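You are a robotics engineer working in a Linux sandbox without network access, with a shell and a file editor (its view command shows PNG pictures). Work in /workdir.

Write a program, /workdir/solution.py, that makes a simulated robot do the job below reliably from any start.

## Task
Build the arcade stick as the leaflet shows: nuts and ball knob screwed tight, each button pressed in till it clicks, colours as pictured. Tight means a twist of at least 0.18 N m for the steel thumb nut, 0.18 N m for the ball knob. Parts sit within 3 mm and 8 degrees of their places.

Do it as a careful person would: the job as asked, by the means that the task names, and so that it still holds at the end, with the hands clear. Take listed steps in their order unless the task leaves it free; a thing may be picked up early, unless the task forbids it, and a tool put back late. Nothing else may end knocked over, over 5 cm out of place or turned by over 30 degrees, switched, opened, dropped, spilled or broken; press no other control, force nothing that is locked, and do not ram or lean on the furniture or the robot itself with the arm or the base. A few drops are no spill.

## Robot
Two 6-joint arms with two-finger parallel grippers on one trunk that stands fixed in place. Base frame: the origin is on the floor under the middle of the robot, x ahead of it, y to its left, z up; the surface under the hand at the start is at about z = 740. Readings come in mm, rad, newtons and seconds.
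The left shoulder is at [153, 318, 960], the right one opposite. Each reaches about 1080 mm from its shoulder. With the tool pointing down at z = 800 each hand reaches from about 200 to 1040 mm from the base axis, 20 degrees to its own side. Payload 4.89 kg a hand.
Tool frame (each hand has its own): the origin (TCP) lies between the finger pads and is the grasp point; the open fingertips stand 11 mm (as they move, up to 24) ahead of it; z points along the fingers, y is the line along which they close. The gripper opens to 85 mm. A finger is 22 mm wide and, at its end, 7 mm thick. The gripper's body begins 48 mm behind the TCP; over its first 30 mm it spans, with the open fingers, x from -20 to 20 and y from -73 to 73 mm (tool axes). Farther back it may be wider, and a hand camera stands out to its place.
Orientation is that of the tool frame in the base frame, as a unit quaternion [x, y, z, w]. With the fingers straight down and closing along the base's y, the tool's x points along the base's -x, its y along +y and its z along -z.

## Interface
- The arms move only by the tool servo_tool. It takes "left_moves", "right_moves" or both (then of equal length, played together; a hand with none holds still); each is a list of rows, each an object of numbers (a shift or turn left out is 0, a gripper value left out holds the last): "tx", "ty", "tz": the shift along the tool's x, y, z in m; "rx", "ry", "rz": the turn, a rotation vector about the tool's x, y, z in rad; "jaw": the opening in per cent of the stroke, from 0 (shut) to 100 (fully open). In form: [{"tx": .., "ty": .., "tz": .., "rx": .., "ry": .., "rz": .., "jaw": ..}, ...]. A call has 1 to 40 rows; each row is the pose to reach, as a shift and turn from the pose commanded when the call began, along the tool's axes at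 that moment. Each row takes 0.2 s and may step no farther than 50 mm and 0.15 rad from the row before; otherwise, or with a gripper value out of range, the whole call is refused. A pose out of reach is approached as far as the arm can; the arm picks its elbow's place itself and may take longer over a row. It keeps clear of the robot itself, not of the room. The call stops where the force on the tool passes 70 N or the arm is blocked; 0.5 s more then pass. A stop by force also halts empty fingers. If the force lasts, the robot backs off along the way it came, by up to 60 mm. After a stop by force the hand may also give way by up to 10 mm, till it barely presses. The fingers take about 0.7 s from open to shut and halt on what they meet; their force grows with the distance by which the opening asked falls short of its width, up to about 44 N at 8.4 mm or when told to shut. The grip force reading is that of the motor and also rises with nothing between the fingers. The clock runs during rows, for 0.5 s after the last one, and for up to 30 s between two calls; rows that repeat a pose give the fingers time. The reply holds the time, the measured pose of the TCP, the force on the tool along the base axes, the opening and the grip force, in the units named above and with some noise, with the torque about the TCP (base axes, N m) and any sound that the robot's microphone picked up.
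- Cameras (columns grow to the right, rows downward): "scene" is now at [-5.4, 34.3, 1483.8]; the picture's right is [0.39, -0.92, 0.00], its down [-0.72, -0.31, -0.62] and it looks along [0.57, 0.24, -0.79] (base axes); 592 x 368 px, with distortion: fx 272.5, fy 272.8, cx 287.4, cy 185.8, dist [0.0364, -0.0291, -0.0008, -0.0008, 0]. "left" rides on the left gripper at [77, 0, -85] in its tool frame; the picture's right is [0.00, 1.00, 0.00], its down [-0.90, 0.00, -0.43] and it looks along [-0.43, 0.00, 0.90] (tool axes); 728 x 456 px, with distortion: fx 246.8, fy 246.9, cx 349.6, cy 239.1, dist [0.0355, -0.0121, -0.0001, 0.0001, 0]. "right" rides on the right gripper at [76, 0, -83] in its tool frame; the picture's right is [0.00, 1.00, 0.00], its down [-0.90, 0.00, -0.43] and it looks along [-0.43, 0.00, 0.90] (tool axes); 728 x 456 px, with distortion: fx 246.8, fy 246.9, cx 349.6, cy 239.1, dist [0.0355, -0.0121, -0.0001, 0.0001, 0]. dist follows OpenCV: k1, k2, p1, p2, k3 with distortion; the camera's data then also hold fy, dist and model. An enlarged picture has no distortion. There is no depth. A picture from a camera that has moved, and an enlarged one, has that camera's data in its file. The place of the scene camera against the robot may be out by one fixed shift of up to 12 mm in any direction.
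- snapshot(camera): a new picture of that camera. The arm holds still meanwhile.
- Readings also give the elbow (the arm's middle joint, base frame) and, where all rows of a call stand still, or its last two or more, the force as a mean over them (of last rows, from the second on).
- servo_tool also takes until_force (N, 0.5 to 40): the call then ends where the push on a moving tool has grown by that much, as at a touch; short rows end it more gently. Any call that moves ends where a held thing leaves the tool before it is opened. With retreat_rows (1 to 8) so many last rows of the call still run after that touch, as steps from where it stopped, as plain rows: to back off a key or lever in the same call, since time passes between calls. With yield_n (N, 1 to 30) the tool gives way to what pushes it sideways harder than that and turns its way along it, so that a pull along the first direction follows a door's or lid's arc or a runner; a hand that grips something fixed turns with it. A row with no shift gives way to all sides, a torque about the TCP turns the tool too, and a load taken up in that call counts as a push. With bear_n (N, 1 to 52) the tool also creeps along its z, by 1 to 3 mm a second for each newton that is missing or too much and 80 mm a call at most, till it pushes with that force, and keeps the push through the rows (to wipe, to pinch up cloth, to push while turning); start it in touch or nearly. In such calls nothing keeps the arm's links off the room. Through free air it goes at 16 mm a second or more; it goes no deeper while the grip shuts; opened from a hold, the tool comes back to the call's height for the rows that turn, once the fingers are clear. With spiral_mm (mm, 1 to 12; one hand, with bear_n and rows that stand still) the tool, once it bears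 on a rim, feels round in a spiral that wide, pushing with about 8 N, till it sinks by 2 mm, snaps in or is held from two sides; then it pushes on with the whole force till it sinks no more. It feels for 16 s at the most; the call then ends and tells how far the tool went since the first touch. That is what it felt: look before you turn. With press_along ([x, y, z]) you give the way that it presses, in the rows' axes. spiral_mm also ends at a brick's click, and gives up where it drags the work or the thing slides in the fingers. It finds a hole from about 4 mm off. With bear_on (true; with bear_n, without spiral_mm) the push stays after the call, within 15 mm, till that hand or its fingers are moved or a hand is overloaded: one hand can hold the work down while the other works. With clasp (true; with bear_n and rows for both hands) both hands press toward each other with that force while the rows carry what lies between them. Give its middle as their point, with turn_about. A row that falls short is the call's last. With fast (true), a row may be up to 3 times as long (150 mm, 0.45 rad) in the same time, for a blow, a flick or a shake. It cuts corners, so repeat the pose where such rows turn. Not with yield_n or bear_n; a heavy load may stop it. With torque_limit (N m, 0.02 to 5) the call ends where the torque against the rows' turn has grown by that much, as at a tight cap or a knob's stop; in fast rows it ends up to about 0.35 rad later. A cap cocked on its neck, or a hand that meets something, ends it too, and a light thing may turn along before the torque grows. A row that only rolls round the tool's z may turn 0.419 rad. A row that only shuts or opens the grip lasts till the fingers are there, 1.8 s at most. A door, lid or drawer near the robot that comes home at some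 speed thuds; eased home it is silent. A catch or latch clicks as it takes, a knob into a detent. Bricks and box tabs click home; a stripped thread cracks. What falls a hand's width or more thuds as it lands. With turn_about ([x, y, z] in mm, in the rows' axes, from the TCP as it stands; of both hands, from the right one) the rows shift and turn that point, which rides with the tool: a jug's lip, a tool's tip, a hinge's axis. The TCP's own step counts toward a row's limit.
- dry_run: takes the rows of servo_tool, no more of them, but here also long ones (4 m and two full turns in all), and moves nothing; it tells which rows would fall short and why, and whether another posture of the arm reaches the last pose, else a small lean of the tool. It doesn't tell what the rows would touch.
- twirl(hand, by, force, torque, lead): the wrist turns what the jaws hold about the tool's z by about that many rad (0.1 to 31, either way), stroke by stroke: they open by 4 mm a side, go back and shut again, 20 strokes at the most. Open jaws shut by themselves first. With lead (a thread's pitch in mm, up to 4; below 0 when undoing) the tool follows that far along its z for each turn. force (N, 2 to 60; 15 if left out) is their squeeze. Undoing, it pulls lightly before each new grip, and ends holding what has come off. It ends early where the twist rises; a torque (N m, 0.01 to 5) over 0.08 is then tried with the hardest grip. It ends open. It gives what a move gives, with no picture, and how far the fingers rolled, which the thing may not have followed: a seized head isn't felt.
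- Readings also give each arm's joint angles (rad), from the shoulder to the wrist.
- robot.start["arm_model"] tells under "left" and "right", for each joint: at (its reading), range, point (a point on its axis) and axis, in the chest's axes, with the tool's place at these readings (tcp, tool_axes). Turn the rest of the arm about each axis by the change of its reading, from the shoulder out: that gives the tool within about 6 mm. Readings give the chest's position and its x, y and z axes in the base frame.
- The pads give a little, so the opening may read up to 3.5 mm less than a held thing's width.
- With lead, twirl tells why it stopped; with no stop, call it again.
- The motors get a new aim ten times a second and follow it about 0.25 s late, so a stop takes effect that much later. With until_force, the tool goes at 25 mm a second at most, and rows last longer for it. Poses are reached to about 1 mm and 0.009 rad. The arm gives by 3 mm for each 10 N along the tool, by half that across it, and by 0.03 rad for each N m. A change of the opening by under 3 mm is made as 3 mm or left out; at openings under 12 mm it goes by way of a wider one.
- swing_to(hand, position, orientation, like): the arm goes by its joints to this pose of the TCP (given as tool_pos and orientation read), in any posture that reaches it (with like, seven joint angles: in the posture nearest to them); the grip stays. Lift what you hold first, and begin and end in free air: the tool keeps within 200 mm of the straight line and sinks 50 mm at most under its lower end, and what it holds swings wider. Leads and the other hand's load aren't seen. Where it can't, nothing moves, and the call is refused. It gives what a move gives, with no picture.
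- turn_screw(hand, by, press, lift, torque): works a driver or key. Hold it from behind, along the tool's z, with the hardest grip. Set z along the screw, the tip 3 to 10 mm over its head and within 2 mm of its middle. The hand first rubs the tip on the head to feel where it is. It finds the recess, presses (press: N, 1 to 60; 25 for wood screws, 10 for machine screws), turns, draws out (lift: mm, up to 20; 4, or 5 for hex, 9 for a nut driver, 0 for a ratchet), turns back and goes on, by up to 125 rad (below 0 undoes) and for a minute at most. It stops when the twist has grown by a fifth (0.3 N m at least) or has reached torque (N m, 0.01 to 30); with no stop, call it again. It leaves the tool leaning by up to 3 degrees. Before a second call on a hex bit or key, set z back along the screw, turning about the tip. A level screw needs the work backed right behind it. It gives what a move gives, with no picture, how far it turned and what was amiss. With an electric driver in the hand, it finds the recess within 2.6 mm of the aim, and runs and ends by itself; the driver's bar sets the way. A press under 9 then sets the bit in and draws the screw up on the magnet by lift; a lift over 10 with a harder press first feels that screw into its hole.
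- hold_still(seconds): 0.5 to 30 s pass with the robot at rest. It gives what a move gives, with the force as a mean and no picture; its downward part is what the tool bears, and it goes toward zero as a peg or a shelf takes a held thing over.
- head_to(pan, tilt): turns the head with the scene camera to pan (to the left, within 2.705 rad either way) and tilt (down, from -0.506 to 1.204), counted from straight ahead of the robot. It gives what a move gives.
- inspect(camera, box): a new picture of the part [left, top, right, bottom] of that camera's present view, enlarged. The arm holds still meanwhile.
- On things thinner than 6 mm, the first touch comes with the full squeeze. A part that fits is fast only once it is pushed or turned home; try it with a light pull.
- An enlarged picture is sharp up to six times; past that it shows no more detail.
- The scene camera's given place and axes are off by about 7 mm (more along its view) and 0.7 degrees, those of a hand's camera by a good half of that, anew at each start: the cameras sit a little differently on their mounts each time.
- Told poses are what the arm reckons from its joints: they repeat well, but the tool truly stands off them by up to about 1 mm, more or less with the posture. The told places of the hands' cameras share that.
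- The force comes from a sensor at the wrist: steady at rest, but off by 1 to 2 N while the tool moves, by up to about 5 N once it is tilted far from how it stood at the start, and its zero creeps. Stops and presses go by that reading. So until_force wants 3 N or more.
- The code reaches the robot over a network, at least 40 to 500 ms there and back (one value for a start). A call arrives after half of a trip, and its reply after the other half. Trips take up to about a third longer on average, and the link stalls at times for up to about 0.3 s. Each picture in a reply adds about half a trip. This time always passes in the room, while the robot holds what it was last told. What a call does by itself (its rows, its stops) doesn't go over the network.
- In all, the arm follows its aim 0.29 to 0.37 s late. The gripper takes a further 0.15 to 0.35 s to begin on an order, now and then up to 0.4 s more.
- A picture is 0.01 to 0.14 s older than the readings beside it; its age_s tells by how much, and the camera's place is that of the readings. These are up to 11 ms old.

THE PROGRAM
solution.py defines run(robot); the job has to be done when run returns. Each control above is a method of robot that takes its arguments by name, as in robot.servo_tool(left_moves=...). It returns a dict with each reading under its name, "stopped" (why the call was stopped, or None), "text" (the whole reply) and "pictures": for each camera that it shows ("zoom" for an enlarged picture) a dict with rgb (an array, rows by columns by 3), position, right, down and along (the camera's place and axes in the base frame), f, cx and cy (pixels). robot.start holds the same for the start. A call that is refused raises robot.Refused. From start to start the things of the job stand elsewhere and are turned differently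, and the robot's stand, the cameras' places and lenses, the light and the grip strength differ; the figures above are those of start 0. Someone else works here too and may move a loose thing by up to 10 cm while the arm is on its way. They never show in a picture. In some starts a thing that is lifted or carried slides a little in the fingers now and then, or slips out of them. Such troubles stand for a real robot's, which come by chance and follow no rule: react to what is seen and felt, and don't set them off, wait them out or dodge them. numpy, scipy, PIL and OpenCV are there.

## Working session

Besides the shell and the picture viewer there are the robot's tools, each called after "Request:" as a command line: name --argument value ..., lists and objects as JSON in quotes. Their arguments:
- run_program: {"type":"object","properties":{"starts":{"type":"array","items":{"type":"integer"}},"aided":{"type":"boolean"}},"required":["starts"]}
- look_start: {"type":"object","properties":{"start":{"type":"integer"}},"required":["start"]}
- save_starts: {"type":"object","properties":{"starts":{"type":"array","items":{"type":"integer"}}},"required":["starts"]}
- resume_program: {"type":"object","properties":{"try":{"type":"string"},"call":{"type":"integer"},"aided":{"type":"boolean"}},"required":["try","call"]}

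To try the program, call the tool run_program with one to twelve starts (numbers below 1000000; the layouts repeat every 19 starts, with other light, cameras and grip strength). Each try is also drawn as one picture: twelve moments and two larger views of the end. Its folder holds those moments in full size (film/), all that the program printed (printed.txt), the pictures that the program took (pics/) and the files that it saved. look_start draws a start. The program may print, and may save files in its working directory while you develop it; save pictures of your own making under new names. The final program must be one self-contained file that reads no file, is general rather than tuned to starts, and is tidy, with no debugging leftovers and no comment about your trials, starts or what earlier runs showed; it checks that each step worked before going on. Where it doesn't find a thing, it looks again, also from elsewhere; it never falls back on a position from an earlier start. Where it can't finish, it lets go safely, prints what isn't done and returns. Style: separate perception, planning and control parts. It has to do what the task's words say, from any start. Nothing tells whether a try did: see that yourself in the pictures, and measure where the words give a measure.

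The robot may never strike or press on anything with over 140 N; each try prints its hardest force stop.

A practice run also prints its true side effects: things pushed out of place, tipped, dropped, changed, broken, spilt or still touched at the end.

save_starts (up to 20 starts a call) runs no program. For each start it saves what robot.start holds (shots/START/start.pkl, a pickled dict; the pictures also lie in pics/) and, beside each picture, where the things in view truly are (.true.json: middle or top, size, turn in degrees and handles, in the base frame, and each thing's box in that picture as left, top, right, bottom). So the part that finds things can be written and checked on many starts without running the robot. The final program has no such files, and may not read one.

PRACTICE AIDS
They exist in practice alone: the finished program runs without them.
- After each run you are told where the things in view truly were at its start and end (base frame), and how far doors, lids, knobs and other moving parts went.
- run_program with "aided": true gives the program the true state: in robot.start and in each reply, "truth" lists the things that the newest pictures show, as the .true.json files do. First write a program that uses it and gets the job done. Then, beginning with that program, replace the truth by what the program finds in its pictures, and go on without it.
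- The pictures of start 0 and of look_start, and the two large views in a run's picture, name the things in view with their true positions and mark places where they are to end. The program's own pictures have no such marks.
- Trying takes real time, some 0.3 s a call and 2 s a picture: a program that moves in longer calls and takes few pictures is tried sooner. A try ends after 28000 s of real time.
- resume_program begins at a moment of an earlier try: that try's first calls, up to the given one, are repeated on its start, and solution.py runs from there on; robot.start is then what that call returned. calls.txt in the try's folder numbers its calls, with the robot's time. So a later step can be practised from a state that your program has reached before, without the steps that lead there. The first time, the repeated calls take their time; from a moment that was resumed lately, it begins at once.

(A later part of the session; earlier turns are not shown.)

```bash
cd /workdir && cat src/00_head.py src/10_shapes.py
```

```text
"""Builds the arcade stick that the leaflet shows.

Lengths are in mm, angles in rad, poses are 4x4 matrices in the robot's base frame.
The file has five parts: geometry helpers, the product, perception, planning and control, and the job itself.
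"""
from dataclasses import dataclass, field

import cv2
import numpy as np
from scipy.optimize import least_squares
from scipy.spatial.transform import Rotation

# ======================================================================================================================
# Geometry helpers
# ======================================================================================================================

EX, EY, UP = np.eye(3)
DEG = np.pi / 180


class Trouble(Exception):
    """A step did not go as planned."""


def unit(v):
    v = np.asarray(v, float)
    return v / np.maximum(np.linalg.norm(v, axis=-1, keepdims=True), 1e-12)


def norm(v):
    return np.sqrt(np.einsum("...i,...i", v, v))


def angle(a, b):
    return float(np.arccos(np.clip(unit(a) @ unit(b), -1, 1)))


def turn(rotvec):
    return Rotation.from_rotvec(np.array(rotvec, float)).as_matrix()


def rotvec_of(matrix):
    return Rotation.from_matrix(matrix[:3, :3]).as_rotvec()


def pose(position=(0, 0, 0), rotation=np.eye(3)):
    result = np.eye(4)
    result[:3, :3], result[:3, 3] = rotation, position
    return result


def inverse(frame):
    return pose(-frame[:3, 3] @ frame[:3, :3], frame[:3, :3].T)


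def apply(frame, points):
    return np.asarray(points, float) @ frame[:3, :3].T + frame[:3, 3]


def shifted(frame, shift):
    """The pose moved by a shift given in the base frame."""
    return pose(frame[:3, 3] + shift, frame[:3, :3])


def along(frame, distance):
    """The pose moved along its own z axis."""
    return shifted(frame, frame[:3, 2] * distance)


def turned_about(frame, rotvec, point):
    rotation = turn(rotvec)
    return pose(point + rotation @ (frame[:3, 3] - point), rotation @ frame[:3, :3])


def swing(a, b):
    """Rotation vector of the shortest turn from direction a to direction b."""
    axis = np.cross(a, b)
    if norm(axis) < 1e-9:
        axis = np.cross(a, EX if abs(a[0]) < 0.9 else EY)
    return unit(axis) * angle(a, b)


def heading(yaw, tilt=np.pi / 2):
    """The direction that leans by tilt from the vertical towards yaw."""
    return np.array([np.sin(tilt) * np.cos(yaw), np.sin(tilt) * np.sin(yaw), np.cos(tilt)])


def yaw_of(frame):
    return float(np.arctan2(frame[1, 0], frame[0, 0]))


def level(position, yaw=0.0):
    return pose(position, turn(UP * yaw))


def wrapped(radians):
    return (radians + np.pi) % (2 * np.pi) - np.pi


def box_surface(low, high, spacing):
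    """Points spread over the faces of an axis-parallel box."""
    ticks = [np.linspace(a, b, int(np.ceil((b - a) / spacing)) + 1) for a, b in zip(low, high)]
    grid = np.stack(np.meshgrid(*ticks), -1).reshape(-1, 3)
    return grid[(np.isclose(grid, low) | np.isclose(grid, high)).any(1)]


def box_distance(points, low, high):
    gap = np.maximum(np.asarray(low) - points, points - np.asarray(high))
    return norm(np.maximum(gap, 0)) + np.minimum(gap.max(-1), 0)


def behind_box(points, eye, low, high):
    """Which points are hidden from the eye by an axis-parallel box."""
    ray = eye - points
    ray[np.abs(ray) < 1e-9] = 1e-9
    a, b = (np.asarray(low) - points) / ray, (np.asarray(high) - points) / ray
    enter, leave = np.minimum(a, b).max(1), np.maximum(a, b).min(1)
    return (enter < leave) & (leave > 0) & (enter < 1)


# ======================================================================================================================
# The product: shapes of the parts and their places
# ======================================================================================================================

def circle(radius, centre, count=32):
    """Points and tangents of a level circle."""
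    a = (np.arange(count) + 0.5) * 2 * np.pi / count
    radial = np.stack([np.cos(a), np.sin(a), 0 * a], 1)
    return radial * radius + centre, np.cross(UP, radial)


def segment(start, end, spacing):
    count = max(1, int(round(norm(end - start) / spacing)))
    share = (np.arange(count)[:, None] + 0.5) / count
    return start + share * (end - start), np.tile(unit(end - start), (count, 1))


def rectangle(half_x, half_y, centre, spacing):
    corners = np.array([[-half_x, -half_y, 0], [half_x, -half_y, 0], [half_x, half_y, 0], [-half_x, half_y, 0]], float) + centre
    return joined([segment(corners[i], corners[(i + 1) % 4], spacing) for i in range(4)])


def joined(curves):
    return np.vstack([c[0] for c in curves]), np.vstack([c[1] for c in curves])


class Turned:
    """A solid of revolution, given by its (radius, height) profile from the foot up, and the circles that show as edges."""

    RAY_STEPS = np.array([0.7, 1.4, 2.2, 3.2, 4.5, 6, 8, 10.5, 13, 16, 19, 22, 25, 28, 32])

    def __init__(self, profile, edges, bore=0.0, spacing=2.0):
        self.profile = np.array(profile, float)
        self.radius, self.height, self.bore, self.spacing = self.profile[:, 0].max(), self.profile[-1, 1], bore, spacing
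        self.middle = np.array([0, 0, self.height / 2])
        self.edges = joined([circle(r, [0, 0, z], max(12, int(2 * np.pi * r / spacing))) for r, z in edges])
        self.discs = [(max(r0, r1), z0, z1) for (r0, z0), (r1, z1) in zip(self.profile[:-1], self.profile[1:]) if z1 > z0]
        rings = [circle(r, [0, 0, z], 16)[0] for r, z in self.profile]
        self.pieces = [np.vstack(pair) for pair in zip(rings[:-1], rings[1:])]
        self.hull = np.vstack(rings)

    def distance(self, points):
        section = np.stack([np.hypot(points[..., 0], points[..., 1]), points[..., 2]], -1)
        return np.min([box_distance(section, (-r, z0), (r, z1)) for r, z0, z1 in self.discs], 0)

    def hides(self, points, eye):
        """Which points on the solid's own surface are hidden from the eye."""
        samples = points[:, None] + unit(eye - points)[:, None] * self.RAY_STEPS[:, None]
        r, z = np.hypot(samples[..., 0], samples[..., 1]), samples[..., 2]
        wall = np.interp(z, self.profile[:, 1] + np.arange(len(self.profile)) * 1e-4, self.profile[:, 0])
        return ((z > 0.05) & (z < self.height - 0.05) & (r < wall - 0.05) & (r > self.bore + 0.05)).any(1)

    def flanks(self, eye):
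        """The lines along which the view grazes the side walls."""
        lines, distance, bearing = [], max(np.hypot(eye[0], eye[1]), 1e-6), np.arctan2(eye[1], eye[0])
        for (r0, z0), (r1, z1) in zip(self.profile[:-1], self.profile[1:]):
            if z1 - z0 < self.spacing:
                continue
            cosine = (r0 + (r1 - r0) * (eye[2] - z0) / (z1 - z0)) / distance
            if abs(cosine) < 0.7:
                for side in (-1, 1):
                    radial = heading(bearing + side * np.arccos(cosine))
                    lines.append(segment(radial * r0 + UP * z0, radial * r1 + UP * z1, self.spacing))
        return lines

    def outline(self, eye):
        points, tangents = joined([self.edges] + self.flanks(eye))
        seen = ~self.hides(points, eye)
        return points[seen], tangents[seen]


class Ball(Turned):
    """A sphere with a flat foot and a threaded hole in it."""

    def __init__(self, radius, height, hole):
        z = height * (1 - np.cos(np.linspace(0, np.pi, 12))) / 2
        super().__init__(np.stack([np.sqrt(np.maximum(radius ** 2 - (z - height + radius) ** 2, 0)), z], 1), [(hole, 0)])
        self.radius, self.hole, self.middle = radius, hole, np.array([0, 0, height - radius])
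        self.pieces = [self.hull]

    def distance(self, points):
        return np.maximum(norm(points - self.middle) - self.radius, -points[..., 2])

    def outline(self, eye):
        depth = self.radius ** 2 / norm(eye - self.middle)
        points, tangents = circle(np.sqrt(self.radius ** 2 - depth ** 2), [0, 0, depth], 64)
        rotation = turn(swing(UP, unit(eye - self.middle)))
        points, tangents = points @ rotation.T + self.middle, tangents @ rotation.T
        round_part = points[:, 2] > 0
        curves = [(points[round_part], tangents[round_part])]
        if -unit(eye)[2] > 0.25:
            curves.append(self.edges)
        return joined(curves)


class LeverUnit:
    """A switch box under a plate with two stud holes, and the shaft on top. The plate's long side runs along y."""

    BOX, BOX_HEIGHT, HALF_WIDTH, HALF_LENGTH, PLATE_TOP, HOLE_PITCH, HOLE = 21.5, 28.0, 27.0, 60.0, 32.0, 46.0, 3.6
    shaft = Turned([(4.9, 0), (4.9, 30), (3, 30), (3, 39), (2.2, 40)], [(4.9, 0), (4.9, 30), (2.2, 40)])
    height = PLATE_TOP + shaft.height
    radius = float(np.hypot(HALF_WIDTH, HALF_LENGTH))
    middle = np.array([0, 0, PLATE_TOP - 2])

    def __init__(self):
        self.top = UP * self.PLATE_TOP
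        holes = [circle(self.HOLE, self.top + side * self.HOLE_PITCH * EY, 16) for side in (-1, 1)]
        self.edges = joined([rectangle(self.HALF_WIDTH, self.HALF_LENGTH, self.top, 4),
                             rectangle(self.HALF_WIDTH, self.HALF_LENGTH, UP * self.BOX_HEIGHT, 8)] + holes)
        self.plate = np.array([[-self.HALF_WIDTH, -self.HALF_LENGTH, self.BOX_HEIGHT], [self.HALF_WIDTH, self.HALF_LENGTH, self.PLATE_TOP]])
        self.box = np.array([[-self.BOX, -self.BOX, 0], [self.BOX, self.BOX, self.BOX_HEIGHT]])
        self.pieces = [box_surface(*self.plate, 15), box_surface(*self.box, 15), self.shaft.hull + self.top]
        self.hull = np.vstack(self.pieces)

    def distance(self, points):
        return np.min([box_distance(points, *self.plate), box_distance(points, *self.box), self.shaft.distance(points - self.top)], 0)

    def outline(self, eye):
        shaft_points, shaft_tangents = self.shaft.outline(eye - self.top)
        points, tangents = joined([self.edges, (shaft_points + self.top, shaft_tangents)])
        seen = ~behind_box(points, eye, self.plate[0] + 0.1, self.plate[1] - 0.1)
        return points[seen], tangents[seen]


class Slab:
    """A box whose top face lies at z = 0, with the edges that show on that face."""

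    middle = np.zeros(3)

    def __init__(self, half_x, half_y, depth, edges):
        self.box, self.edges = np.array([[-half_x, -half_y, -depth], [half_x, half_y, 0]], float), joined(edges)
        self.radius, self.height = float(np.hypot(half_x, half_y)), depth
        self.hull = box_surface(*self.box, 1000)
        self.pieces = [self.hull]

    def distance(self, points):
        return box_distance(points, *self.box)

    def outline(self, eye):
        return self.edges


class Board(Slab):
    """A slab whose sides show as well."""

    def outline(self, eye):
        points, tangents = self.edges
        foot = points - UP * self.height
        seen = (np.cross(tangents, UP) * (eye - foot)).sum(1) > 0.25 * norm(eye - foot)
        return joined([self.edges, (foot[seen], tangents[seen])])


def button_shape(rim):
    body, cap = rim - 1.9, rim - 4.25
    return Turned([(body - 1.5, 0), (body, 1.5), (body, 20.2), (rim, 20.2), (rim, 22.4), (rim - 1.3, 23.5), (cap, 23.5), (cap, 27.2),
                   (cap - 2, 28.5), (0, 29)],
                  [(body, 1.5), (rim, 20.2), (rim, 22.4), (cap, 23.5), (cap, 27.2)])


@dataclass(eq=False)
class Kind:
    """A kind of part, and how it is held: by this width, at this height over its foot, the fingertips this far past."""
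    name: str
    shape: object
    colour: str
    width: float
    grip_height: float
    grip_depth: float


LEVER = Kind("lever unit", LeverUnit(), "steel", 9.8, 50, 12)
NUT = Kind("thumb nut", Turned([(8, 0), (8, 4), (12.5, 4), (12.5, 14.7)], [(12.5, 4), (12.5, 14.7), (3.5, 14.7), (3.5, 0), (8, 0)], 3.5, 1.1),
           "steel", 25.5, 9.5, 5)
SLEEVE = Kind("shaft sleeve", Turned([(7.3, 0), (7.3, 29.3)], [(7.3, 0), (7.3, 29.3), (5, 29.3), (5, 0)], 5, 1.3), "black", 14.5, 20, 6)
WASHER = Kind("dust washer", Turned([(19.9, 0), (19.9, 2.9)], [(19.9, 0), (19.9, 2.9), (8, 2.9), (8, 0)], 8), "black", 40, 1.5, 3.5)
BALL = Kind("ball knob", Ball(17.4, 32.1, 3.0), "red", 35, 14.7, 8)
WHITE = Kind("white button", button_shape(13.6), "white", 27, 21.4, 7)
BLUE, RED, YELLOW, GREEN = (Kind(f"{colour} button", button_shape(16.6), colour, 33, 21.4, 7) for colour in ("blue", "red", "yellow", "green"))
STAND = Kind("washer stand", Turned([(12, 0), (12, 12), (5, 12), (5, 17)], [(12, 12)]), "wood", 24, 0, 0)
UNKNOWN = Kind("something", Turned([(17, 0), (17, 32)], [(17, 32)]), "any", 34, 0, 0)
BUTTONS = (WHITE, BLUE, RED, YELLOW, GREEN)
KINDS = (LEVER, NUT, SLEEVE, WASHER, BALL) + BUTTONS


@dataclass(eq=False)
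class Place:
    """Where the foot of a part belongs, in the panel's frame: x runs from the stick to the buttons, z = 0 is the panel's face."""
    kind: Kind
    x: float
    y: float
    z: float

    @property
    def frame(self):
        return pose((self.x, self.y, self.z))


STICK, WINDOW, STUD_HEIGHT, PLATE_TOP, BUTTON_SEAT = (-92.0, -5.0), 22.5, 17.0, 4.2, -20.0
STUDS = [(STICK[0], STICK[1] + side * LeverUnit.HOLE_PITCH) for side in (-1, 1)]
LEAFLET = ([Place(LEVER, *STICK, PLATE_TOP - LeverUnit.PLATE_TOP)] + [Place(NUT, *stud, PLATE_TOP) for stud in STUDS]
           + [Place(SLEEVE, *STICK, PLATE_TOP), Place(WASHER, *STICK, PLATE_TOP), Place(BALL, *STICK, PLATE_TOP + 29.5)]
           + [Place(kind, x, y, BUTTON_SEAT) for kind, x, y in (
               (WHITE, 37, 66), (WHITE, 78, 66), (WHITE, 119, 66),
               (BLUE, -4, 4), (RED, 37, 16), (YELLOW, 78, 16), (GREEN, 119, 10),
               (GREEN, -8, -42), (YELLOW, 33, -30), (RED, 74, -30), (BLUE, 115, -36))])
HOLES = [(place.x, place.y, place.kind.width / 2 - 1.5) for place in LEAFLET if place.kind in BUTTONS]
CASE = Slab(150, 96, 49, [rectangle(148, 94, [0, 0, 0], 5), rectangle(WINDOW, WINDOW, [*STICK, 0], 3)]
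            + [circle(r, [x, y, 0], 24) for x, y, r in HOLES])
STUD = Turned([(3, 0), (3, STUD_HEIGHT)], [(3, 0)])
BOARD = Board(145, 395, 12, [rectangle(145, 395, [0, 0, 0], 6)])
TABLE_Z, STAND_TOP = 740.0, 12.0
BOARD_Z = TABLE_Z + BOARD.height


@dataclass(eq=False)
class Thing:
    """A part that was seen: its pose, and how well its shape matched the pictures."""
    kind: Kind
    frame: np.ndarray
    score: float = 0.0

    @property
    def middle(self):
        return apply(self.frame, self.kind.shape.middle)

    @property
    def tilt(self):
        return angle(self.frame[:3, 2], UP)
```

```bash
cd /workdir && cat src/20_fit.py src/24_layout.py
```

```text
# ======================================================================================================================
# Perception: pictures and the fitting of shapes to their edges
# ======================================================================================================================

def fingertip(opening):
    """How far the fingertips stand ahead of the TCP."""
    return float(np.interp(opening, [0, 20, 30, 45, 60, 85], [24.2, 24.2, 23.6, 22, 19, 11]))


def finger_boxes(opening):
    """The pads, finger backs and knuckles as boxes in the tool frame."""
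    tip, half = fingertip(opening), opening / 2
    boxes = []
    for width, inner, outer, back, front in ((11, 0, 7.3, 37.5, 0), (7.5, 7, 13.5, 38, 6), (14, 0, 33, 58, 37)):
        boxes.append(([-width, half + inner, tip - back], [width, half + outer, tip - front]))
        boxes.append(([-width, -half - outer, tip - back], [width, -half - inner, tip - front]))
    return boxes


def told_camera(picture):
    u, _, vt = np.linalg.svd(np.stack([picture["right"], picture["down"], picture["along"]], 1))
    return pose(picture["position"], u @ vt)


class View:
    """An undistorted picture of a hand camera, with the poses of camera and tool."""

    def __init__(self, picture, mount, fix, opening):
        self.told = told_camera(picture)
        self.tool, self.camera, self.opening = self.told @ inverse(mount), self.told @ fix, opening
        self.rgb, self.f, self.centre = picture["rgb"], float(picture["f"]), np.array([picture["cx"], picture["cy"]], float)
        self.size = np.array(self.rgb.shape[1::-1])
        self.tensors, self.screens = {}, []

    @property
    def eye(self):
        return self.camera[:3, 3]

    def project(self, points):
        local = (points - self.eye) @ self.camera[:3, :3]
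        return local[..., :2] / np.maximum(local[..., 2:], 1e-3) * self.f + self.centre

    def ray(self, pixels):
        flat = (np.asarray(pixels, float) - self.centre) / self.f
        return unit(np.concatenate([flat, np.ones_like(flat[..., :1])], -1) @ self.camera[:3, :3].T)

    def on_level(self, pixels, z):
        ray = self.ray(pixels)
        return self.eye + ray * ((z - self.eye[2]) / np.minimum(ray[..., 2:], -1e-3))

    def pixel_size(self, point):
        return float((point - self.eye) @ self.camera[:3, 2]) / self.f

    def shows(self, points, margin=3):
        """Which points lie inside the picture and are hidden neither by the fingers nor by a screen (a pose and a box)."""
        pixels = self.project(points)
        seen = ((pixels > margin) & (pixels < self.size - 1 - margin)).all(1)
        low = np.flatnonzero(seen & (pixels[:, 1] > self.centre[1]))
        if len(low):
            to_tool = inverse(self.tool)
            local, eye = apply(to_tool, points[low]), apply(to_tool, self.eye)
            hidden = [behind_box(local, eye, np.add(a, -0.4), np.add(b, 0.4)) for a, b in finger_boxes(self.opening)]
            seen[low] = ~np.any(hidden, 0) & (pixels[low, 1] < self.centre[1] + 0.45 * self.f)
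        for frame, box in self.screens:
            to_box = inverse(frame)
            seen &= ~behind_box(apply(to_box, points), apply(to_box, self.eye), *box)
        return seen

    def silhouette(self, pieces, grow=0.0):
        """A mask of the pixels that convex sets of points cover, grown by some mm."""
        mask = np.zeros(self.rgb.shape[:2], np.uint8)
        for points in pieces:
            points = points[(points - self.eye) @ self.camera[:3, 2] > 15]
            if len(points) > 2:
                corners = cv2.convexHull(np.round(self.project(points)).astype(np.int32))
                cv2.fillConvexPoly(mask, corners, 1)
                if grow:
                    cv2.polylines(mask, [corners], True, 1, int(2 * grow / self.pixel_size(points.mean(0))) + 1)
        return mask > 0

    def covered_by(self, shape, frame, grow=0.0):
        return self.silhouette([apply(frame, piece) for piece in shape.pieces], grow)

    def tensor(self, blur):
        """The structure tensor of the colour gradient, and the gradient of the grain, at a blur given in pixels."""
        blur = float(2 ** (np.round(2 * np.log2(np.clip(blur, 1.0, 6))) / 2))
        if blur not in self.tensors:
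            image = cv2.GaussianBlur(np.sqrt(self.rgb.astype(np.float32) + 8), (0, 0), blur)
            gx, gy = (cv2.Sobel(image, cv2.CV_32F, dx, 1 - dx, scale=blur / 8) for dx in (1, 0))
            tensor = np.dstack([(gx * gx).sum(2), (gx * gy).sum(2), (gy * gy).sum(2)])
            self.tensors[blur] = tensor, float(np.median(np.sqrt(tensor[::4, ::4, 0] + tensor[::4, ::4, 2])))
        return self.tensors[blur]

    def edge_profiles(self, points, tangents, offsets, blur):
        """For each point of an outline: the way across it, and the strength of like-running edges at offsets that way."""
        across = unit(np.cross(tangents, points - self.eye))
        pixels = self.project(points[:, None] + across[:, None] * offsets[:, None]).astype(np.float32)
        tensor, grain = self.tensor(blur)
        j = cv2.remap(tensor, pixels[..., 0], pixels[..., 1], cv2.INTER_LINEAR)
        way = unit(self.project(points + 0.1 * tangents) - self.project(points))
        c, s = way[:, :1], way[:, 1:]
        lengthwise = np.maximum(j[..., 0] * c * c + 2 * j[..., 1] * c * s + j[..., 2] * s * s, 0)
        crosswise = np.maximum(j[..., 0] + j[..., 2] - lengthwise, 0)
        return across, np.maximum(np.sqrt(crosswise) - 1.3 * np.sqrt(lengthwise), 0) / (1.5 * grain + 0.04)


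def visible_outline(shape, frame, view):
    points, tangents = shape.outline(apply(inverse(frame), view.eye))
    points, tangents = apply(frame, points), tangents @ frame[:3, :3].T
    seen = view.shows(points)
    return points[seen], tangents[seen]


def match_edges(shape, frame, view, reach):
    """Outline points, the way across the outline, the offset of the likeliest edge within reach, and trust in it."""
    points, tangents = visible_outline(shape, frame, view)
    if len(points) < 4:
        return np.zeros((0, 3)), np.zeros((0, 3)), np.zeros(0), np.zeros(0)
    pixel = view.pixel_size(points.mean(0))
    reach = max(reach, 2 * pixel)
    offsets = np.linspace(-reach, reach, 21)
    across, strength = view.edge_profiles(points, tangents, offsets, max(reach / 7, 0.16) / pixel)
    before, middle, after = strength[:, :-2], strength[:, 1:-1], strength[:, 2:]
    merit = ((middle >= before) & (middle > after)) * middle / (middle + 2) * np.exp(-(offsets[1:-1] / reach) ** 2 * 1.5)
    rows, best = np.arange(len(points)), merit.argmax(1)
    a, b, c = before[rows, best], middle[rows, best], after[rows, best]
    offset = offsets[best + 1] + (offsets[1] - offsets[0]) * np.clip(0.5 * (a - c) / (a - 2 * b + c - 1e-9), -0.5, 0.5)
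    return points, across, offset, (merit[rows, best] > 0) * b * b / (b * b + 1)


def support_of(shape, frame, views, slack=0.35):
    """How much of the outline lies on edges of the pictures, from 0 to 1."""
    scores = []
    for view in views:
        points, _, offset, trust = match_edges(shape, frame, view, 2.5 * slack)
        if len(points):
            scores.append(trust * np.exp(-0.5 * (offset / max(slack, 0.8 * view.pixel_size(points.mean(0)))) ** 2))
    return float(np.concatenate(scores).mean()) if scores else 0.0


def fit(shape, frame, views, reaches=(3, 2, 1.2, 0.7), shift_spread=(20, 20, 20), turn_spread=(0.5, 0.5, 0.5), axes=np.eye(3)):
    """Moves a shape till its outline lies on the pictures' edges.

    The spreads tell how far, along and about the given axes, the shape may be from its first pose.
    """
    first, centre = frame, apply(frame, shape.middle)
    stiffness = np.zeros((6, 6))
    stiffness[:3, :3] = axes @ np.diag(1 / np.square(shift_spread)) @ axes.T
    stiffness[3:, 3:] = axes @ np.diag(1 / np.square(turn_spread)) @ axes.T
    for reach in reaches:
        for _ in range(2):
            points, across, offset, trust = (np.concatenate(c) for c in zip(*[match_edges(shape, frame, v, reach) for v in views]))
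            if len(points) < 10:
                return frame
            middle = apply(frame, shape.middle)
            slope = np.hstack([across, np.cross(points - middle, across)])
            drift = np.concatenate([middle - centre, rotvec_of(frame @ inverse(first))])
            step = np.zeros(6)
            for tolerance in (0.6, 0.35, 0.25):
                weight = trust / (1 + ((offset - slope @ step) / (tolerance * reach)) ** 2) ** 2 / (0.6 * reach) ** 2
                step = np.linalg.solve(slope.T * weight @ slope + stiffness, slope.T @ (weight * offset) - stiffness @ drift)
            frame = shifted(turned_about(frame, step[3:], middle), step[:3])
    return frame


# ======================================================================================================================
# Perception: the board, the case, and the camera's place on the hand
# ======================================================================================================================

def plan_view(view, z, cell):
    """The picture as seen from straight above on a level plane: the plane's points, their colours, and which of them show."""
    x, y = np.meshgrid(np.arange(100, 1150, cell), np.arange(-400, 1150, cell), indexing="ij")
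    points = np.stack([x, y, np.full(x.shape, z)], -1).astype(float)
    pixels = view.project(points).astype(np.float32)
    image = cv2.GaussianBlur(view.rgb.astype(np.float32), (0, 0), 0.3 * cell * view.f / (view.eye[2] - z) + 0.3)
    colours = cv2.remap(image, pixels[..., 0], pixels[..., 1], cv2.INTER_LINEAR, borderMode=cv2.BORDER_REPLICATE)
    return points, colours + 4, view.shows(points.reshape(-1, 3)).reshape(x.shape)


def match_pattern(view, z, cue, inside, reach, yaws, band, cell=4):
    """Finds the level pose of a flat pattern whose inside stands out by a cue. Gives the pose and its merit from 0 to 1."""
    points, colours, shown = plan_view(view, z, cell)
    values, weight = cue(colours) * shown, shown.astype(np.float32)
    window = (3 * band // cell,) * 2
    surround = cv2.blur(values, window) / np.maximum(cv2.blur(weight, window), 1e-3)
    half = int((reach + band) / cell)
    contrast = np.pad(np.tanh((values - surround) / 0.08) * weight, half)
    ticks = np.arange(-half, half + 1) * cell
    grid = np.stack(np.meshgrid(ticks, ticks, [0.0], indexing="ij"), -1)[:, :, 0]
    best = (-1.0, None)
    for yaw in yaws:
        depth = inside(grid @ turn(UP * yaw))
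        template = (np.tanh(depth / cell) * (abs(depth) < band)).astype(np.float32)
        halves = [template * (side * (grid @ heading(yaw)) > 0) for side in (-1, 1)]
        merits = [cv2.matchTemplate(contrast.astype(np.float32), part, cv2.TM_CCORR) / abs(part).sum() for part in halves]
        merit = 0.5 * np.min(merits, 0) + 0.5 * np.mean(merits, 0)
        index = np.unravel_index(merit.argmax(), merit.shape)
        if merit[index] > best[0]:
            best = (float(merit[index]), level(points[index], yaw))
    MERITS.append(best[0])
    return best[::-1]


def inside_panel(points):
    flat = points[..., :2]
    holes = [norm(flat - (x, y)) - r for x, y, r in HOLES]
    return np.min([-box_distance(flat, *CASE.box[:, :2]) - 2, box_distance(flat - STICK, -WINDOW, WINDOW)] + holes, 0)


def find_board(view):
    """The grey board on the blue mat, or None."""
    frame, merit = match_pattern(view, BOARD_Z, lambda rgb: np.log(rgb[..., 0] / rgb[..., 2]),
                                 lambda points: -box_distance(points[..., :2], *BOARD.box[:, :2]), BOARD.radius, np.arange(-6, 6.1, 1) * DEG, 24)
    return frame if merit > 0.3 else None


def find_case(view):
    """The white panel with its dark holes, or None."""
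    frame, merit = match_pattern(view, BOARD_Z + CASE.height - 3, lambda rgb: np.log(rgb.min(-1)) / 2, inside_panel, CASE.radius,
                                 np.arange(0, 360, 4) * DEG, 12)
    if merit < 0.25:
        return None
    return fit(CASE, frame, [view], (14, 10, 7, 4, 3), (10, 10, 4), (0.04, 0.04, 0.1))


def calibrate(views, case):
    """From several pictures of the panel: the camera's offset from its told place, and the case's pose."""
    sightings = []
    for view in views:
        frame = fit(CASE, case, [view], (9, 6, 4, 2.5, 1.5, 1, 0.7), (10, 10, 10), (0.1, 0.1, 0.1))
        points, _, offset, trust = match_edges(CASE, frame, view, 1.0)
        points = points[(trust > 0.5) & (abs(offset) < 0.4)]
        if len(points) > 120:
            sightings.append((view, apply(inverse(frame), points), (view.project(points) - view.centre) / view.f))
    if len(sightings) < 4:
        raise Trouble("the panel was not seen well enough")

    def unpack(x):
        return pose(x[:3], turn(x[3:6] / 200)), case @ pose(x[6:9], turn(x[9:] / 200))

    def misses(x):
        fix, frame = unpack(x)
        local = [apply(inverse(view.told @ fix) @ frame, points) for view, points, _ in sightings]
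        return np.concatenate([(p[:, :2] - seen * p[:, 2:]).ravel() for p, (_, _, seen) in zip(local, sightings)] + [0.2 * x[:6]])

    result = least_squares(misses, np.zeros(12), loss="soft_l1", f_scale=0.5)
    if np.median(abs(result.fun)) > 0.6:
        raise Trouble("the pictures of the panel do not agree")
    return unpack(result.x)
```

```bash
cd /workdir && cat src/26_parts.py src/30_plan.py
```

```text
# ======================================================================================================================
# Perception: finding the parts and telling how they lie
# ======================================================================================================================

HUES = {"red": lambda r, g, b: (r > 1.9 * g) & (r > 1.7 * b),
        "yellow": lambda r, g, b: (g > 1.9 * b) & (r > 0.85 * g) & (r < 1.7 * g),
        "green": lambda r, g, b: (g > 1.4 * r) & (g > 1.25 * b),
        "blue": lambda r, g, b: (b > 1.72 * g) & (b > 2.2 * r)}
GOOD_MATCH, FAIR_MATCH = 0.62, 0.45


def lying(tilts, count=12, spins=(0,)):
    return [turn(UP * a * 2 * np.pi / count) @ turn(EY * tilt * DEG) @ turn(UP * spin * DEG)
            for tilt in tilts for a in range(count if tilt % 180 else 1) for spin in spins]


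def attitudes(kind):
    """The ways a part may lie: the usual ones, and the others."""
    if kind is LEVER:
        return lying([0], spins=range(0, 180, 6)), lying([20], 36, (0, 90)) + lying([45, 95, 150], 24, (0, 90))
    others = {NUT: lying([25, 55, 90, 125, 180]), SLEEVE: lying([30, 60, 90]), WASHER: lying([20, 40]), BALL: []}
    return lying([0]), others[kind] if kind in others else lying([22, 45, 65, 125, 180]) + lying([84], 24)


def resting(shape, rotation, ground, view, pixel):
    """The pose of a shape that lies on level ground with its middle at that pixel."""
    height = ground - ((shape.hull - shape.middle) @ rotation[2]).min()
    return pose(view.on_level(pixel, height) - rotation @ shape.middle, rotation)


def settle(thing, views, reaches=(2, 1.2, 0.7), sink=0.4):
    """Fits a part that lies on the table to the pictures. One that stands on end keeps its attitude."""
    shape, frame = thing.kind.shape, thing.frame
    ground = apply(frame, shape.hull)[:, 2].min()
    if abs(frame[2, 2]) > 0.9999:
        frame = fit(shape, frame, views, reaches, (5, 5, sink), (1e-3, 1e-3, 0.1 if thing.kind is LEVER else 1e-3))
    else:
        for stage in (reaches[:2], reaches[1:]):
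            frame = resting(shape, frame[:3, :3], ground, views[0], views[0].project(apply(frame, shape.middle)))
            frame = fit(shape, frame, views, stage, (5, 5, 2 * sink), (0.2, 0.2, 0.2))
    return Thing(thing.kind, frame, support_of(shape, frame, views))


class Finder:
    """Explains the colours and edges of one picture by parts."""

    LEVEL, CELL, BINS, SPAN = 770.0, 0.8, 8, 330.0

    def __init__(self, view, room):
        self.view, self.room = view, room
        r, g, b = np.moveaxis(cv2.GaussianBlur(view.rgb.astype(np.float32), (0, 0), 1.2) + 4, -1, 0)
        self.hues = {name: test(r, g, b) for name, test in HUES.items()}
        self.light = (r + g + b) / 3
        self.pixels = np.stack(np.meshgrid(*map(np.arange, view.size)), -1)
        self.free = self.open_table()
        self.origin = view.on_level(view.size / 2, self.LEVEL)[:2] - self.SPAN
        self.edges, self.closeness = self.find_edges()

    def open_table(self):
        """The pixels that show the mat or the board."""
        view, room = self.view, self.room
        points = view.on_level(self.pixels[::4, ::4], TABLE_Z)
        local = room.on_board(points)
        free = ((local[..., :2] > room.MAT[0]) & (local[..., :2] < room.MAT[1])).all(-1) & (unit(view.eye - points)[..., 2] > 0.4)
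        free &= view.shows(points.reshape(-1, 3), -1).reshape(free.shape)
        free = cv2.erode(cv2.resize(free.astype(np.uint8), tuple(view.size), interpolation=cv2.INTER_NEAREST), np.ones((7, 7), np.uint8)) > 0
        free &= ~view.silhouette([room.leaflet_points()], 3)
        for shape, frame in room.case_solids():
            free &= ~view.covered_by(shape, frame, 2.5)
        return free

    def cells(self, points):
        """Where the eye's rays through these points meet the finder's grid."""
        ray = points - self.view.eye
        return ((self.view.eye + ray * (self.LEVEL - self.view.eye[2]) / ray[..., 2:])[..., :2] - self.origin) / self.CELL

    def bins(self, start, end):
        return np.round(np.arctan2(*(end - start).T[::-1]) * self.BINS / np.pi).astype(int) % self.BINS

    def find_edges(self):
        """The sharp edges, less the board's own, and for each direction a map of how close a grid cell lies to one."""
        view = self.view
        tensor, grain = view.tensor(1.0)
        xx, xy, yy = np.moveaxis(tensor, -1, 0)
        across, strength = 0.5 * np.arctan2(2 * xy, xx - yy), np.hypot(xx - yy, 2 * xy) ** 0.5 / (1.5 * grain + 0.04)
        dx, dy = (np.clip(100 * strength * part(across), -3e4, 3e4).astype(np.int16) for part in (np.cos, np.sin))
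        rows, columns = np.nonzero((cv2.Canny(dx, dy, 110, 220, L2gradient=True) > 0) & self.free)
        pixels, way = np.stack([columns, rows], 1), np.stack([-np.sin(across[rows, columns]), np.cos(across[rows, columns])], 1)
        cells = self.cells(view.on_level(pixels, self.LEVEL))
        bins = self.bins(cells, self.cells(view.on_level(pixels + way, self.LEVEL)))
        size = int(2 * self.SPAN / self.CELL)
        keep = ((cells > 0) & (cells < size - 1)).all(1)
        for z in (BOARD_Z, BOARD_Z - 4, BOARD_Z - 8, TABLE_Z):
            local = self.room.on_board(view.on_level(pixels, z))[:, :2]
            for axis in (0, 1):
                keep &= ~((abs(box_distance(local, *BOARD.box[:, :2])) < 2.5) & (abs(abs(local[:, axis]) - BOARD.box[1, axis]) < 2.5)
                          & (bins == (1 - axis) * self.BINS // 2))
        edges = np.zeros(self.free.shape, bool)
        edges[rows[keep], columns[keep]] = True
        closeness = np.zeros((self.BINS, size, size), np.float32)
        x, y = np.round(cells[keep]).astype(int).T
        offsets = np.array([(i, j) for i in range(-4, 5) for j in range(-4, 5) if i * i + j * j < 18])
        steps = [(np.exp(-0.5 * (norm(offset) * self.CELL / 1.2) ** 2) * weight, offset, aside)
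                 for offset in offsets for aside, weight in ((0, 1), (-1, 0.7), (1, 0.7))]
        for value, (i, j), aside in sorted(steps, key=lambda step: step[0]):
            closeness[(bins[keep] + aside) % self.BINS, np.clip(x + i, 0, size - 1), np.clip(y + j, 0, size - 1)] = value
        return edges, closeness

    def slide(self, shape, frame, reach):
        """Slides a shape over the table to where its outline meets most edges. Gives the share that does, and the pose."""
        points, tangents = shape.outline(apply(inverse(frame), self.view.eye))
        stride = 1 + len(points) // 90
        points, tangents = apply(frame, points[::stride]), tangents[::stride] @ frame[:3, :3].T
        cells, span, step = self.cells(points), int(reach / self.CELL), 1 + int(reach > 25)
        bins, corner = self.bins(cells, self.cells(points + tangents)), np.round(cells).astype(int) - span
        inside = ((corner >= 0) & (corner + 2 * span < self.closeness.shape[1])).all(1)
        if not inside.any():
            return 0.0, frame
        windows = np.lib.stride_tricks.sliding_window_view(self.closeness, (2 * span + 1,) * 2, (1, 2))[..., ::step, ::step]
        shares = windows[bins[inside], corner[inside, 0], corner[inside, 1]].sum(0) / len(points)
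        best = np.unravel_index(shares.argmax(), shares.shape)
        scale = (apply(frame, shape.middle)[2] - self.view.eye[2]) / (self.LEVEL - self.view.eye[2])
        return float(shares[best]), shifted(frame, np.append((np.array(best) * step - span) * self.CELL * scale, 0))

    def grounds(self, kind, pixel, reach):
        """The heights at which a part seen at this pixel may stand."""
        edge = box_distance(self.room.on_board(self.view.on_level(pixel, BOARD_Z + 10))[:2], *BOARD.box[:, :2])
        levels = [BOARD_Z] * bool(edge < reach + 12) + [TABLE_Z] * bool(edge > -reach - 12)
        return levels + [BOARD_Z + STAND_TOP] * (kind is WASHER and BOARD_Z in levels)

    def looks_right(self, thing):
        """Whether a part has the colour of its kind, shows well enough, and is not sunk into the board or the case."""
        shape, view = thing.kind.shape, self.view
        hull, covered = apply(thing.frame, shape.hull), view.covered_by(shape, thing.frame)
        if (covered & self.free).sum() < 0.6 * covered.sum() or view.shows(hull).mean() < 0.6:
            return False
        if self.room.ground_distance(hull).min() < -2.5 or self.room.ground_distance(hull).min() > 3 + STAND_TOP * (thing.kind is WASHER):
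            return False
        if thing.kind.colour in HUES:
            return self.hues[thing.kind.colour][covered & self.free].mean() > 0.4
        around = view.covered_by(shape, thing.frame, 10) & ~view.covered_by(shape, thing.frame, 3)
        contrast = np.median(self.light[covered]) / np.median(self.light[around])
        coloured = max(mask[covered].mean() for mask in self.hues.values())
        return coloured < 0.3 and {"white": contrast > 0.95, "black": contrast < 1.3}.get(thing.kind.colour, True)

    def explain(self, kinds, pixel, extent):
        """The part that best explains a patch of the picture, or None."""
        found = []
        for unusual in (0, 1):
            for kind in kinds:
                reach = float(np.clip(extent / 2 - kind.shape.radius / 2, 9, 30)) + 25 * (kind is LEVER and extent < 130)
                tries = [self.slide(kind.shape, resting(kind.shape, rotation, ground, self.view, pixel), reach)
                         for rotation in attitudes(kind)[unusual] for ground in self.grounds(kind, pixel, reach)]
                for share, frame in sorted(tries, key=lambda item: -item[0])[:4 if unusual else 3]:
                    if share > 0.3:
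                        thing = settle(Thing(kind, self.slide(kind.shape, frame, 4)[1]), [self.view], (3, 2, 1.2, 0.7)[kind is not LEVER:])
                        if thing.score > FAIR_MATCH and self.looks_right(thing):
                            found.append(thing)
            found.sort(key=lambda thing: -self.merit(thing))
            if found and found[0].score > GOOD_MATCH and 2.6 * found[0].kind.shape.radius + found[0].kind.shape.height > extent:
                break
        return found[0] if found else None

    def merit(self, thing):
        """Favours parts that explain more of the picture, and those that stand as usual."""
        area = self.view.covered_by(thing.kind.shape, thing.frame).sum()
        return (thing.score - 0.3 + 0.05 * (thing.tilt < DEG)) * area ** 0.3

    def patches(self, mask, join):
        """The connected patches of a mask, the largest first: each one's pixels, middle, extent in mm, and mm per pixel."""
        count, labels, stats, _ = cv2.connectedComponentsWithStats(cv2.dilate(mask.astype(np.uint8), np.ones((join, join), np.uint8)))
        for label in 1 + np.argsort(-stats[1:, 4])[:30]:
            patch = mask & (labels == label)
            pixel, radius = cv2.minEnclosingCircle(self.pixels[patch].astype(np.float32))
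            scale = self.view.pixel_size(self.view.on_level(np.array(pixel), self.LEVEL))
            yield patch, np.array(pixel), 2 * radius * scale, scale

    def parts(self, kinds):
        """All parts of these kinds that the picture shows, and what else stands there."""
        things, unknown = [], []
        for colour in (*HUES, None):
            wanted = [kind for kind in kinds if kind.colour == colour or colour is None and kind.colour not in HUES]
            mask = (self.hues[colour] if colour else self.edges).copy()
            for _ in range(25):
                patch = next((p for p in self.patches(mask & self.free, 3 if colour else 9)
                              if p[2] > 11 and p[0].sum() * p[3] ** (2 if colour else 1) > (150 if colour else 45)), None)
                if patch is None:
                    break
                pixels, pixel, extent, _ = patch
                thing = self.explain([kind for kind in wanted if extent > 0.7 * kind.shape.radius], pixel, extent)
                covered = thing and self.view.covered_by(thing.kind.shape, thing.frame, 2.5)
                if thing and (covered & pixels).any():
                    things.append(thing)
                    self.free &= ~covered
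                else:
                    mask &= ~pixels
                    ground = float(self.room.ground(self.view.on_level(pixel, BOARD_Z + 10)))
                    if colour is None and 15 < extent < 70:
                        unknown.append(Thing(UNKNOWN, resting(UNKNOWN.shape, np.eye(3), ground, self.view, pixel)))
        return things + unknown


# ======================================================================================================================
# Planning: what the arm can reach, what is in its way, and the poses to look, take and put from
# ======================================================================================================================

DOWN = np.diag([-1.0, 1.0, -1.0])
CAMERA = np.array([77.0, 0, -85])
LOOK = np.array([-np.sin(8 * DEG), 0, np.cos(8 * DEG)])
APPROACH = 50.0


def tool_axes(yaw, lean=np.zeros(3)):
    """Fingers down, the camera on the side away from yaw, and then leant by a rotation vector."""
    return turn(lean) @ turn(UP * yaw) @ DOWN


def yaw_and_lean(tool):
    lean = swing(-UP, tool[:3, 2])
    return yaw_of(turn(-lean) @ tool[:3, :3] @ DOWN), lean


def leg(start, goal, long_way=False, step=45.0, turn_step=0.125):
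    """Evenly spaced poses from just after start up to goal."""
    (yaw0, lean0), (yaw1, lean1) = yaw_and_lean(start), yaw_and_lean(goal)
    spin = wrapped(yaw1 - yaw0)
    spin -= long_way * np.sign(spin) * 2 * np.pi
    shift = goal[:3, 3] - start[:3, 3]
    count = int(max(1, np.ceil(norm(shift) / step), np.ceil((abs(spin) + norm(lean1 - lean0)) / turn_step)))
    return [pose(start[:3, 3] + shift * s, tool_axes(yaw0 + spin * s, lean0 + (lean1 - lean0) * s)) for s in np.arange(1, count + 1) / count]


def hand_points(opening):
    """Points on the hand in the tool frame, and the room that each of them needs."""
    fingers = np.vstack([box_surface(low, high, 6 if i < 4 else 10) for i, (low, high) in enumerate(finger_boxes(opening))])
    bulk = np.vstack([box_surface(low, high, 20) for low, high in (
        ((-20, -73, -100), (20, 73, -42)), ((-55, -17, -120), (-30, 17, -83)), ((30, -15, -115), (97, 15, -83)))])
    return np.vstack([fingers, bulk]), np.concatenate([np.zeros(len(fingers)), np.full(len(bulk), 5.0)])


class Kinematics:
    """An arm whose shoulder turns about the vertical and carries a plane two-link chain with an offset wrist."""

    ELBOW_RANGE, TWIST_LIMIT = (0.3, 2.8), 2.95
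    RADII = np.array([40, 44, 46, 48, 46, 46, 52, 48, 52, 50, 48, 48, 48, 50, 52, 70, 70]) + 12.0

    def __init__(self, model, chest):
        points, axes = np.array(model["point"]) + chest, np.array(model["axis"])
        self.shoulder = points[0]
        self.upper_offset, self.fore_offset, self.hand_offset = (points[[1, 4, 5]] - self.shoulder) @ axes[1]
        self.upper, self.fore = norm(np.cross(points[3] - points[1], axes[1])), norm(points[4] - points[3])
        self.link = (points[6] - points[5]) @ axes[5]
        self.hand = (np.array(model["tcp"]) + chest - points[5]) @ -axes[6]

    def solve(self, tools):
        """For each tool pose: whether it is in reach, the last joint's angle, and the centres of spheres that cover the arm."""
        tcp, x, y, z = (tools[:, :3, i] for i in (3, 0, 1, 2))
        hub = tcp - self.hand * z
        out = hub - self.shoulder
        bearing = np.arctan2(out[:, 1], out[:, 0]) - np.arcsin(np.clip(self.hand_offset / norm(out[:, :2]), -1, 1))
        ahead = np.stack([np.cos(bearing), np.sin(bearing), 0 * bearing], 1)
        side = np.cross(UP, ahead)
        link = unit(np.cross(z, side))
        inner = hub - self.link * link
        reach, rise = ((inner - self.shoulder) * ahead).sum(1), inner[:, 2] - self.shoulder[2]
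        bend = np.arccos(np.clip((reach ** 2 + rise ** 2 - self.upper ** 2 - self.fore ** 2) / (2 * self.upper * self.fore), -1, 1))
        lift = np.arctan2(reach, rise) - np.arctan2(self.fore * np.sin(bend), self.upper + self.fore * np.cos(bend))
        twist = np.arctan2(-(y * link).sum(1), -(x * link).sum(1))
        elbow = self.shoulder + self.upper * (np.sin(lift)[:, None] * ahead + np.cos(lift)[:, None] * UP) + self.fore_offset * side
        wrist = inner + (self.fore_offset - self.hand_offset) * side
        forearm = [wrist + (elbow - wrist) * share for share in (0.15, 0.3, 0.45, 0.6, 0.8)]
        centres = np.stack([tcp - z * back for back in (115, 150, 190, 242, 280)]
                           + [(hub + inner) / 2, inner, (inner + wrist) / 2, wrist, wrist + 25 * side] + forearm
                           + [elbow, elbow + (self.upper_offset - self.fore_offset) * side], 1)
        ends = np.stack([tcp + 85 * x - 99 * z, tcp - 60 * z, tcp], 1)
        folded = (norm(ends[:, :, None] - centres[:, None, 8:]) - self.RADII[8:] < [[25], [65], [45]]).any((1, 2))
        reached = ((bend > self.ELBOW_RANGE[0]) & (bend < self.ELBOW_RANGE[1]) & (reach > 60) & (abs(twist) < self.TWIST_LIMIT)
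                   & (abs((z * side).sum(1)) < 0.92) & (z[:, 2] < -0.25) & ~folded)
        return reached, twist, centres


class Room:
    """What stands on and around the table. The fixed things are measured from the middle of the board."""

    WALL_AHEAD, WALL_LEFT, MAT = 380.0, 580.0, np.array([[-385.0, -585.0], [360.0, 565.0]])
    SILL, CLUTTER = ((330, -410, 810), (500, 320, 870)), ((-400, -1500, 700), (400, -570, 800))
    LEAFLET_FOOT, LEAFLET_LEAN, LEAFLET_HALF_WIDTH, LEAFLET_TOP = 153.0, 20 * DEG, 215.0, 1020.0
    GROUND_GIVE = 1.5

    def __init__(self, board, case):
        self.board, self.case = board, case
        self.loose, self.fitted = [], []

    def on_board(self, points):
        """The points as measured from the middle of the board, with their true heights."""
        return apply(inverse(self.board), points) + UP * self.board[2, 3]

    def ground(self, points):
        local = self.on_board(points)
        return np.where((abs(local[..., :2]) < BOARD.box[1, :2]).all(-1), BOARD_Z, TABLE_Z)

    def ground_distance(self, points):
        return np.minimum(points[..., 2] - TABLE_Z, BOARD.distance(apply(inverse(self.board), points)))

    def leaflet_distance(self, points):
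        x, y, z = np.moveaxis(self.on_board(points), -1, 0)
        face = (z - TABLE_Z) * np.sin(self.LEAFLET_LEAN) - (x - self.LEAFLET_FOOT) * np.cos(self.LEAFLET_LEAN)
        return np.max([face, abs(y) - self.LEAFLET_HALF_WIDTH, z - self.LEAFLET_TOP], 0)

    def leaflet_points(self):
        """Points that fill the space of the leaflet, which stands like a tent."""
        depth = (self.LEAFLET_TOP - TABLE_Z) * np.tan(self.LEAFLET_LEAN)
        return apply(self.board, [(self.LEAFLET_FOOT + depth * (1 + side * (1 - rise)), y, TABLE_Z - BOARD_Z + rise * (self.LEAFLET_TOP - TABLE_Z))
                                  for side in (-1, 1) for rise in np.linspace(0, 1, 12) for y in np.linspace(-1, 1, 9) * self.LEAFLET_HALF_WIDTH])

    def case_solids(self):
        return ([(CASE, self.case)] + [(STUD, self.case @ pose((*stud, 0))) for stud in STUDS]
                + [(place.kind.shape, self.case @ place.frame) for place in self.fitted])

    def distance(self, points, ignore=None, horizon=30.0):
        """How far each point is from the nearest solid, up to a horizon."""
        flat = points.reshape(-1, 3)
        local = self.on_board(flat)
        gaps = np.min([self.ground_distance(flat) + self.GROUND_GIVE, self.leaflet_distance(flat), self.WALL_AHEAD - local[:, 0],
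                       self.WALL_LEFT - local[:, 1], box_distance(local, *self.SILL), box_distance(local, *self.CLUTTER)], 0)
        low = np.flatnonzero(flat[:, 2] < self.case[2, 3] + 80 + horizon)
        for shape, frame in self.case_solids() + [(t.kind.shape, t.frame) for t in self.loose if t is not ignore]:
            near = low[norm(flat[low] - frame[:3, 3]) < np.hypot(shape.radius, shape.height) + horizon]
            if len(near):
                gaps[near] = np.minimum(gaps[near], shape.distance(apply(inverse(frame), flat[near])))
        return np.minimum(gaps, horizon).reshape(points.shape[:-1])

    def hides(self, points, eye):
        """Which points lie behind the case."""
        to_case = inverse(self.case)
        return behind_box(apply(to_case, points), apply(to_case, eye), CASE.box[0] - 15 * UP, CASE.box[1] - UP)


@dataclass
class Grip:
    """A way to take a part: the tool's pose, and the opening on the way there."""
    tool: np.ndarray
    opening: float
    cost: float


class Planner:
    """Chooses poses and paths for the working arm."""

    def __init__(self, kinematics, room):
        self.kinematics, self.room = kinematics, room

    def clearance(self, tools, opening, load=None, ignore=None):
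        """For each tool pose the least gap between the room and the arm with what it holds; minus infinity out of reach."""
        tools = np.asarray(tools)
        reached, _, centres = self.kinematics.solve(tools)
        gaps = np.full(len(tools), -np.inf)
        points, needs = hand_points(opening)
        if load is not None:
            points, needs = np.vstack([points, apply(load.frame, load.kind.shape.hull)]), np.pad(needs, (0, len(load.kind.shape.hull)))
        if reached.any():
            world = points @ tools[reached, :3, :3].transpose(0, 2, 1) + tools[reached, None, :3, 3]
            gaps[reached] = np.minimum((self.room.distance(world, ignore) - needs).min(1),
                                       (self.room.distance(centres[reached], ignore, 110) - self.kinematics.RADII).min(1))
        return gaps

    def effort(self, start, tools):
        """A rough measure of the time from one pose to others."""
        tools = np.asarray(tools)
        twists = self.kinematics.solve(np.concatenate([[start], tools]))[1]
        return norm(tools[:, :3, 3] - start[:3, 3]) / 2000 + abs(twists[1:] - twists[0]) / 12

    def route(self, start, goal, opening, load=None):
        """Poses that lead from start to goal, as low and as straight as the room allows."""
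        ends = np.maximum(self.clearance([start, goal], opening, load), 0)
        top, centre = max(start[2, 3], goal[2, 3]), self.kinematics.shoulder + 430 * EX
        for rise, pull in ((None, 0), (0, 0), (30, 0), (70, 0), (130, 0), (70, 120), (150, 120), (230, 0), (230, 200)):
            stops = [start, goal] if rise is None else [
                shifted(end, UP * (top + rise - end[2, 3]) + pull * unit((centre - end[:3, 3]) * [1, 1, 0])) for end in (start, goal)]
            for long_way in (False, True):
                legs = [(start, stops[0], False), (*stops, long_way), (stops[1], goal, False)]
                legs = [(a, b, way) for a, b, way in legs if not np.allclose(a, b, atol=1e-3)] or [(start, goal, False)]
                fine = np.array([p for a, b, way in legs for p in leg(a, b, way, 20)])
                reached, twists, _ = self.kinematics.solve(np.concatenate([[start], fine]))
                if not reached[1:].all() or (abs(np.diff(twists)) > 0.6).any():
                    continue
                wanted = np.min([np.full(len(fine), 16)] + [gap + 0.2 * norm(fine[:, :3, 3] - end[:3, 3]) for gap, end in zip(ends, (start, goal))], 0)
                if (self.clearance(fine, opening, load) > wanted - 0.5).all():
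                    return [p for a, b, way in legs for p in leg(a, b, way)]
        raise Trouble("there is no clear path for the hand")

    def viewpoint(self, start, target, distance, sight=UP, yaw=None, opening=60):
        """A tool pose whose camera sees the target from about that direction, and with about that yaw."""
        base = swing(UP, sight)
        leans = [np.zeros(3)] + [heading(a * np.pi / 4) * tilt * DEG for tilt in (13, 26, 40) for a in range(8)]
        yaws = np.arange(12) * np.pi / 6 + (yaw_and_lean(start)[0] if yaw is None else yaw)
        rotations = np.array([turn(base) @ turn(lean) for lean in leans])[:, None] @ np.array([tool_axes(y) for y in yaws])
        rotations = rotations.reshape(-1, 3, 3)
        tools = np.array([pose(target - rotation @ (CAMERA + distance * LOOK), rotation) for rotation in rotations])
        costs = np.repeat(norm(np.array(leans)), len(yaws)) * 2 + self.effort(start, tools)
        if yaw is not None:
            costs += np.tile(abs(wrapped(yaws - yaw)), len(leans))
        for batch in np.array_split(np.argsort(costs), 10):
            for tool in tools[batch][self.clearance(tools[batch], opening) > 20]:
                if not self.room.hides(target[None], apply(tool, CAMERA))[0]:
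                    return tool
        raise Trouble("there is no place to look from")

    def grips(self, start, thing, pitches):
        """The ways to take a part with the fingers leaning by one of these angles against its axis, the best first."""
        kind, axis = thing.kind, thing.frame[:3, 2]
        level_axes = tool_axes(np.arctan2(axis[1], axis[0]), swing(UP, axis))
        rotations = np.array([level_axes @ turn(UP * a * np.pi / 12) @ turn(EY * pitch) for a in range(24) for pitch in pitches])
        rotations = rotations[rotations[:, 2, 2] < -np.cos(68 * DEG)]
        contact, found = apply(thing.frame, UP * kind.grip_height), []
        for share, spare, price in ((1, 14, 0), (1, 7, 0.25), (0.6, 12, 0.6), (0.3, 12, 1.2)):
            tools = np.array([pose(contact - r[:, 2] * (fingertip(kind.width) - share * kind.grip_depth), r) for r in rotations]).reshape(-1, 4, 4)
            if len(tools) == 0 or len(found) > 30:
                break
            gaps = self.clearance(tools, kind.width, ignore=thing)
            for back in (0, 20, APPROACH):
                fine = gaps > Room.GROUND_GIVE
                if fine.any():
                    poses = [along(tool, -back) for tool in tools[fine]]
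                    gaps[fine] = np.minimum(gaps[fine], self.clearance(poses, kind.width + spare, ignore=None if back else thing))
            costs = price + self.effort(start, tools) + 1.5 * np.maximum(0, 1 - gaps / 6) + (1 + tools[:, 2, 2]) * 2
            found += [Grip(tool, kind.width + spare, cost) for tool, cost, gap in zip(tools, costs, gaps) if gap > Room.GROUND_GIVE]
        return sorted(found, key=lambda grip: grip.cost)
```

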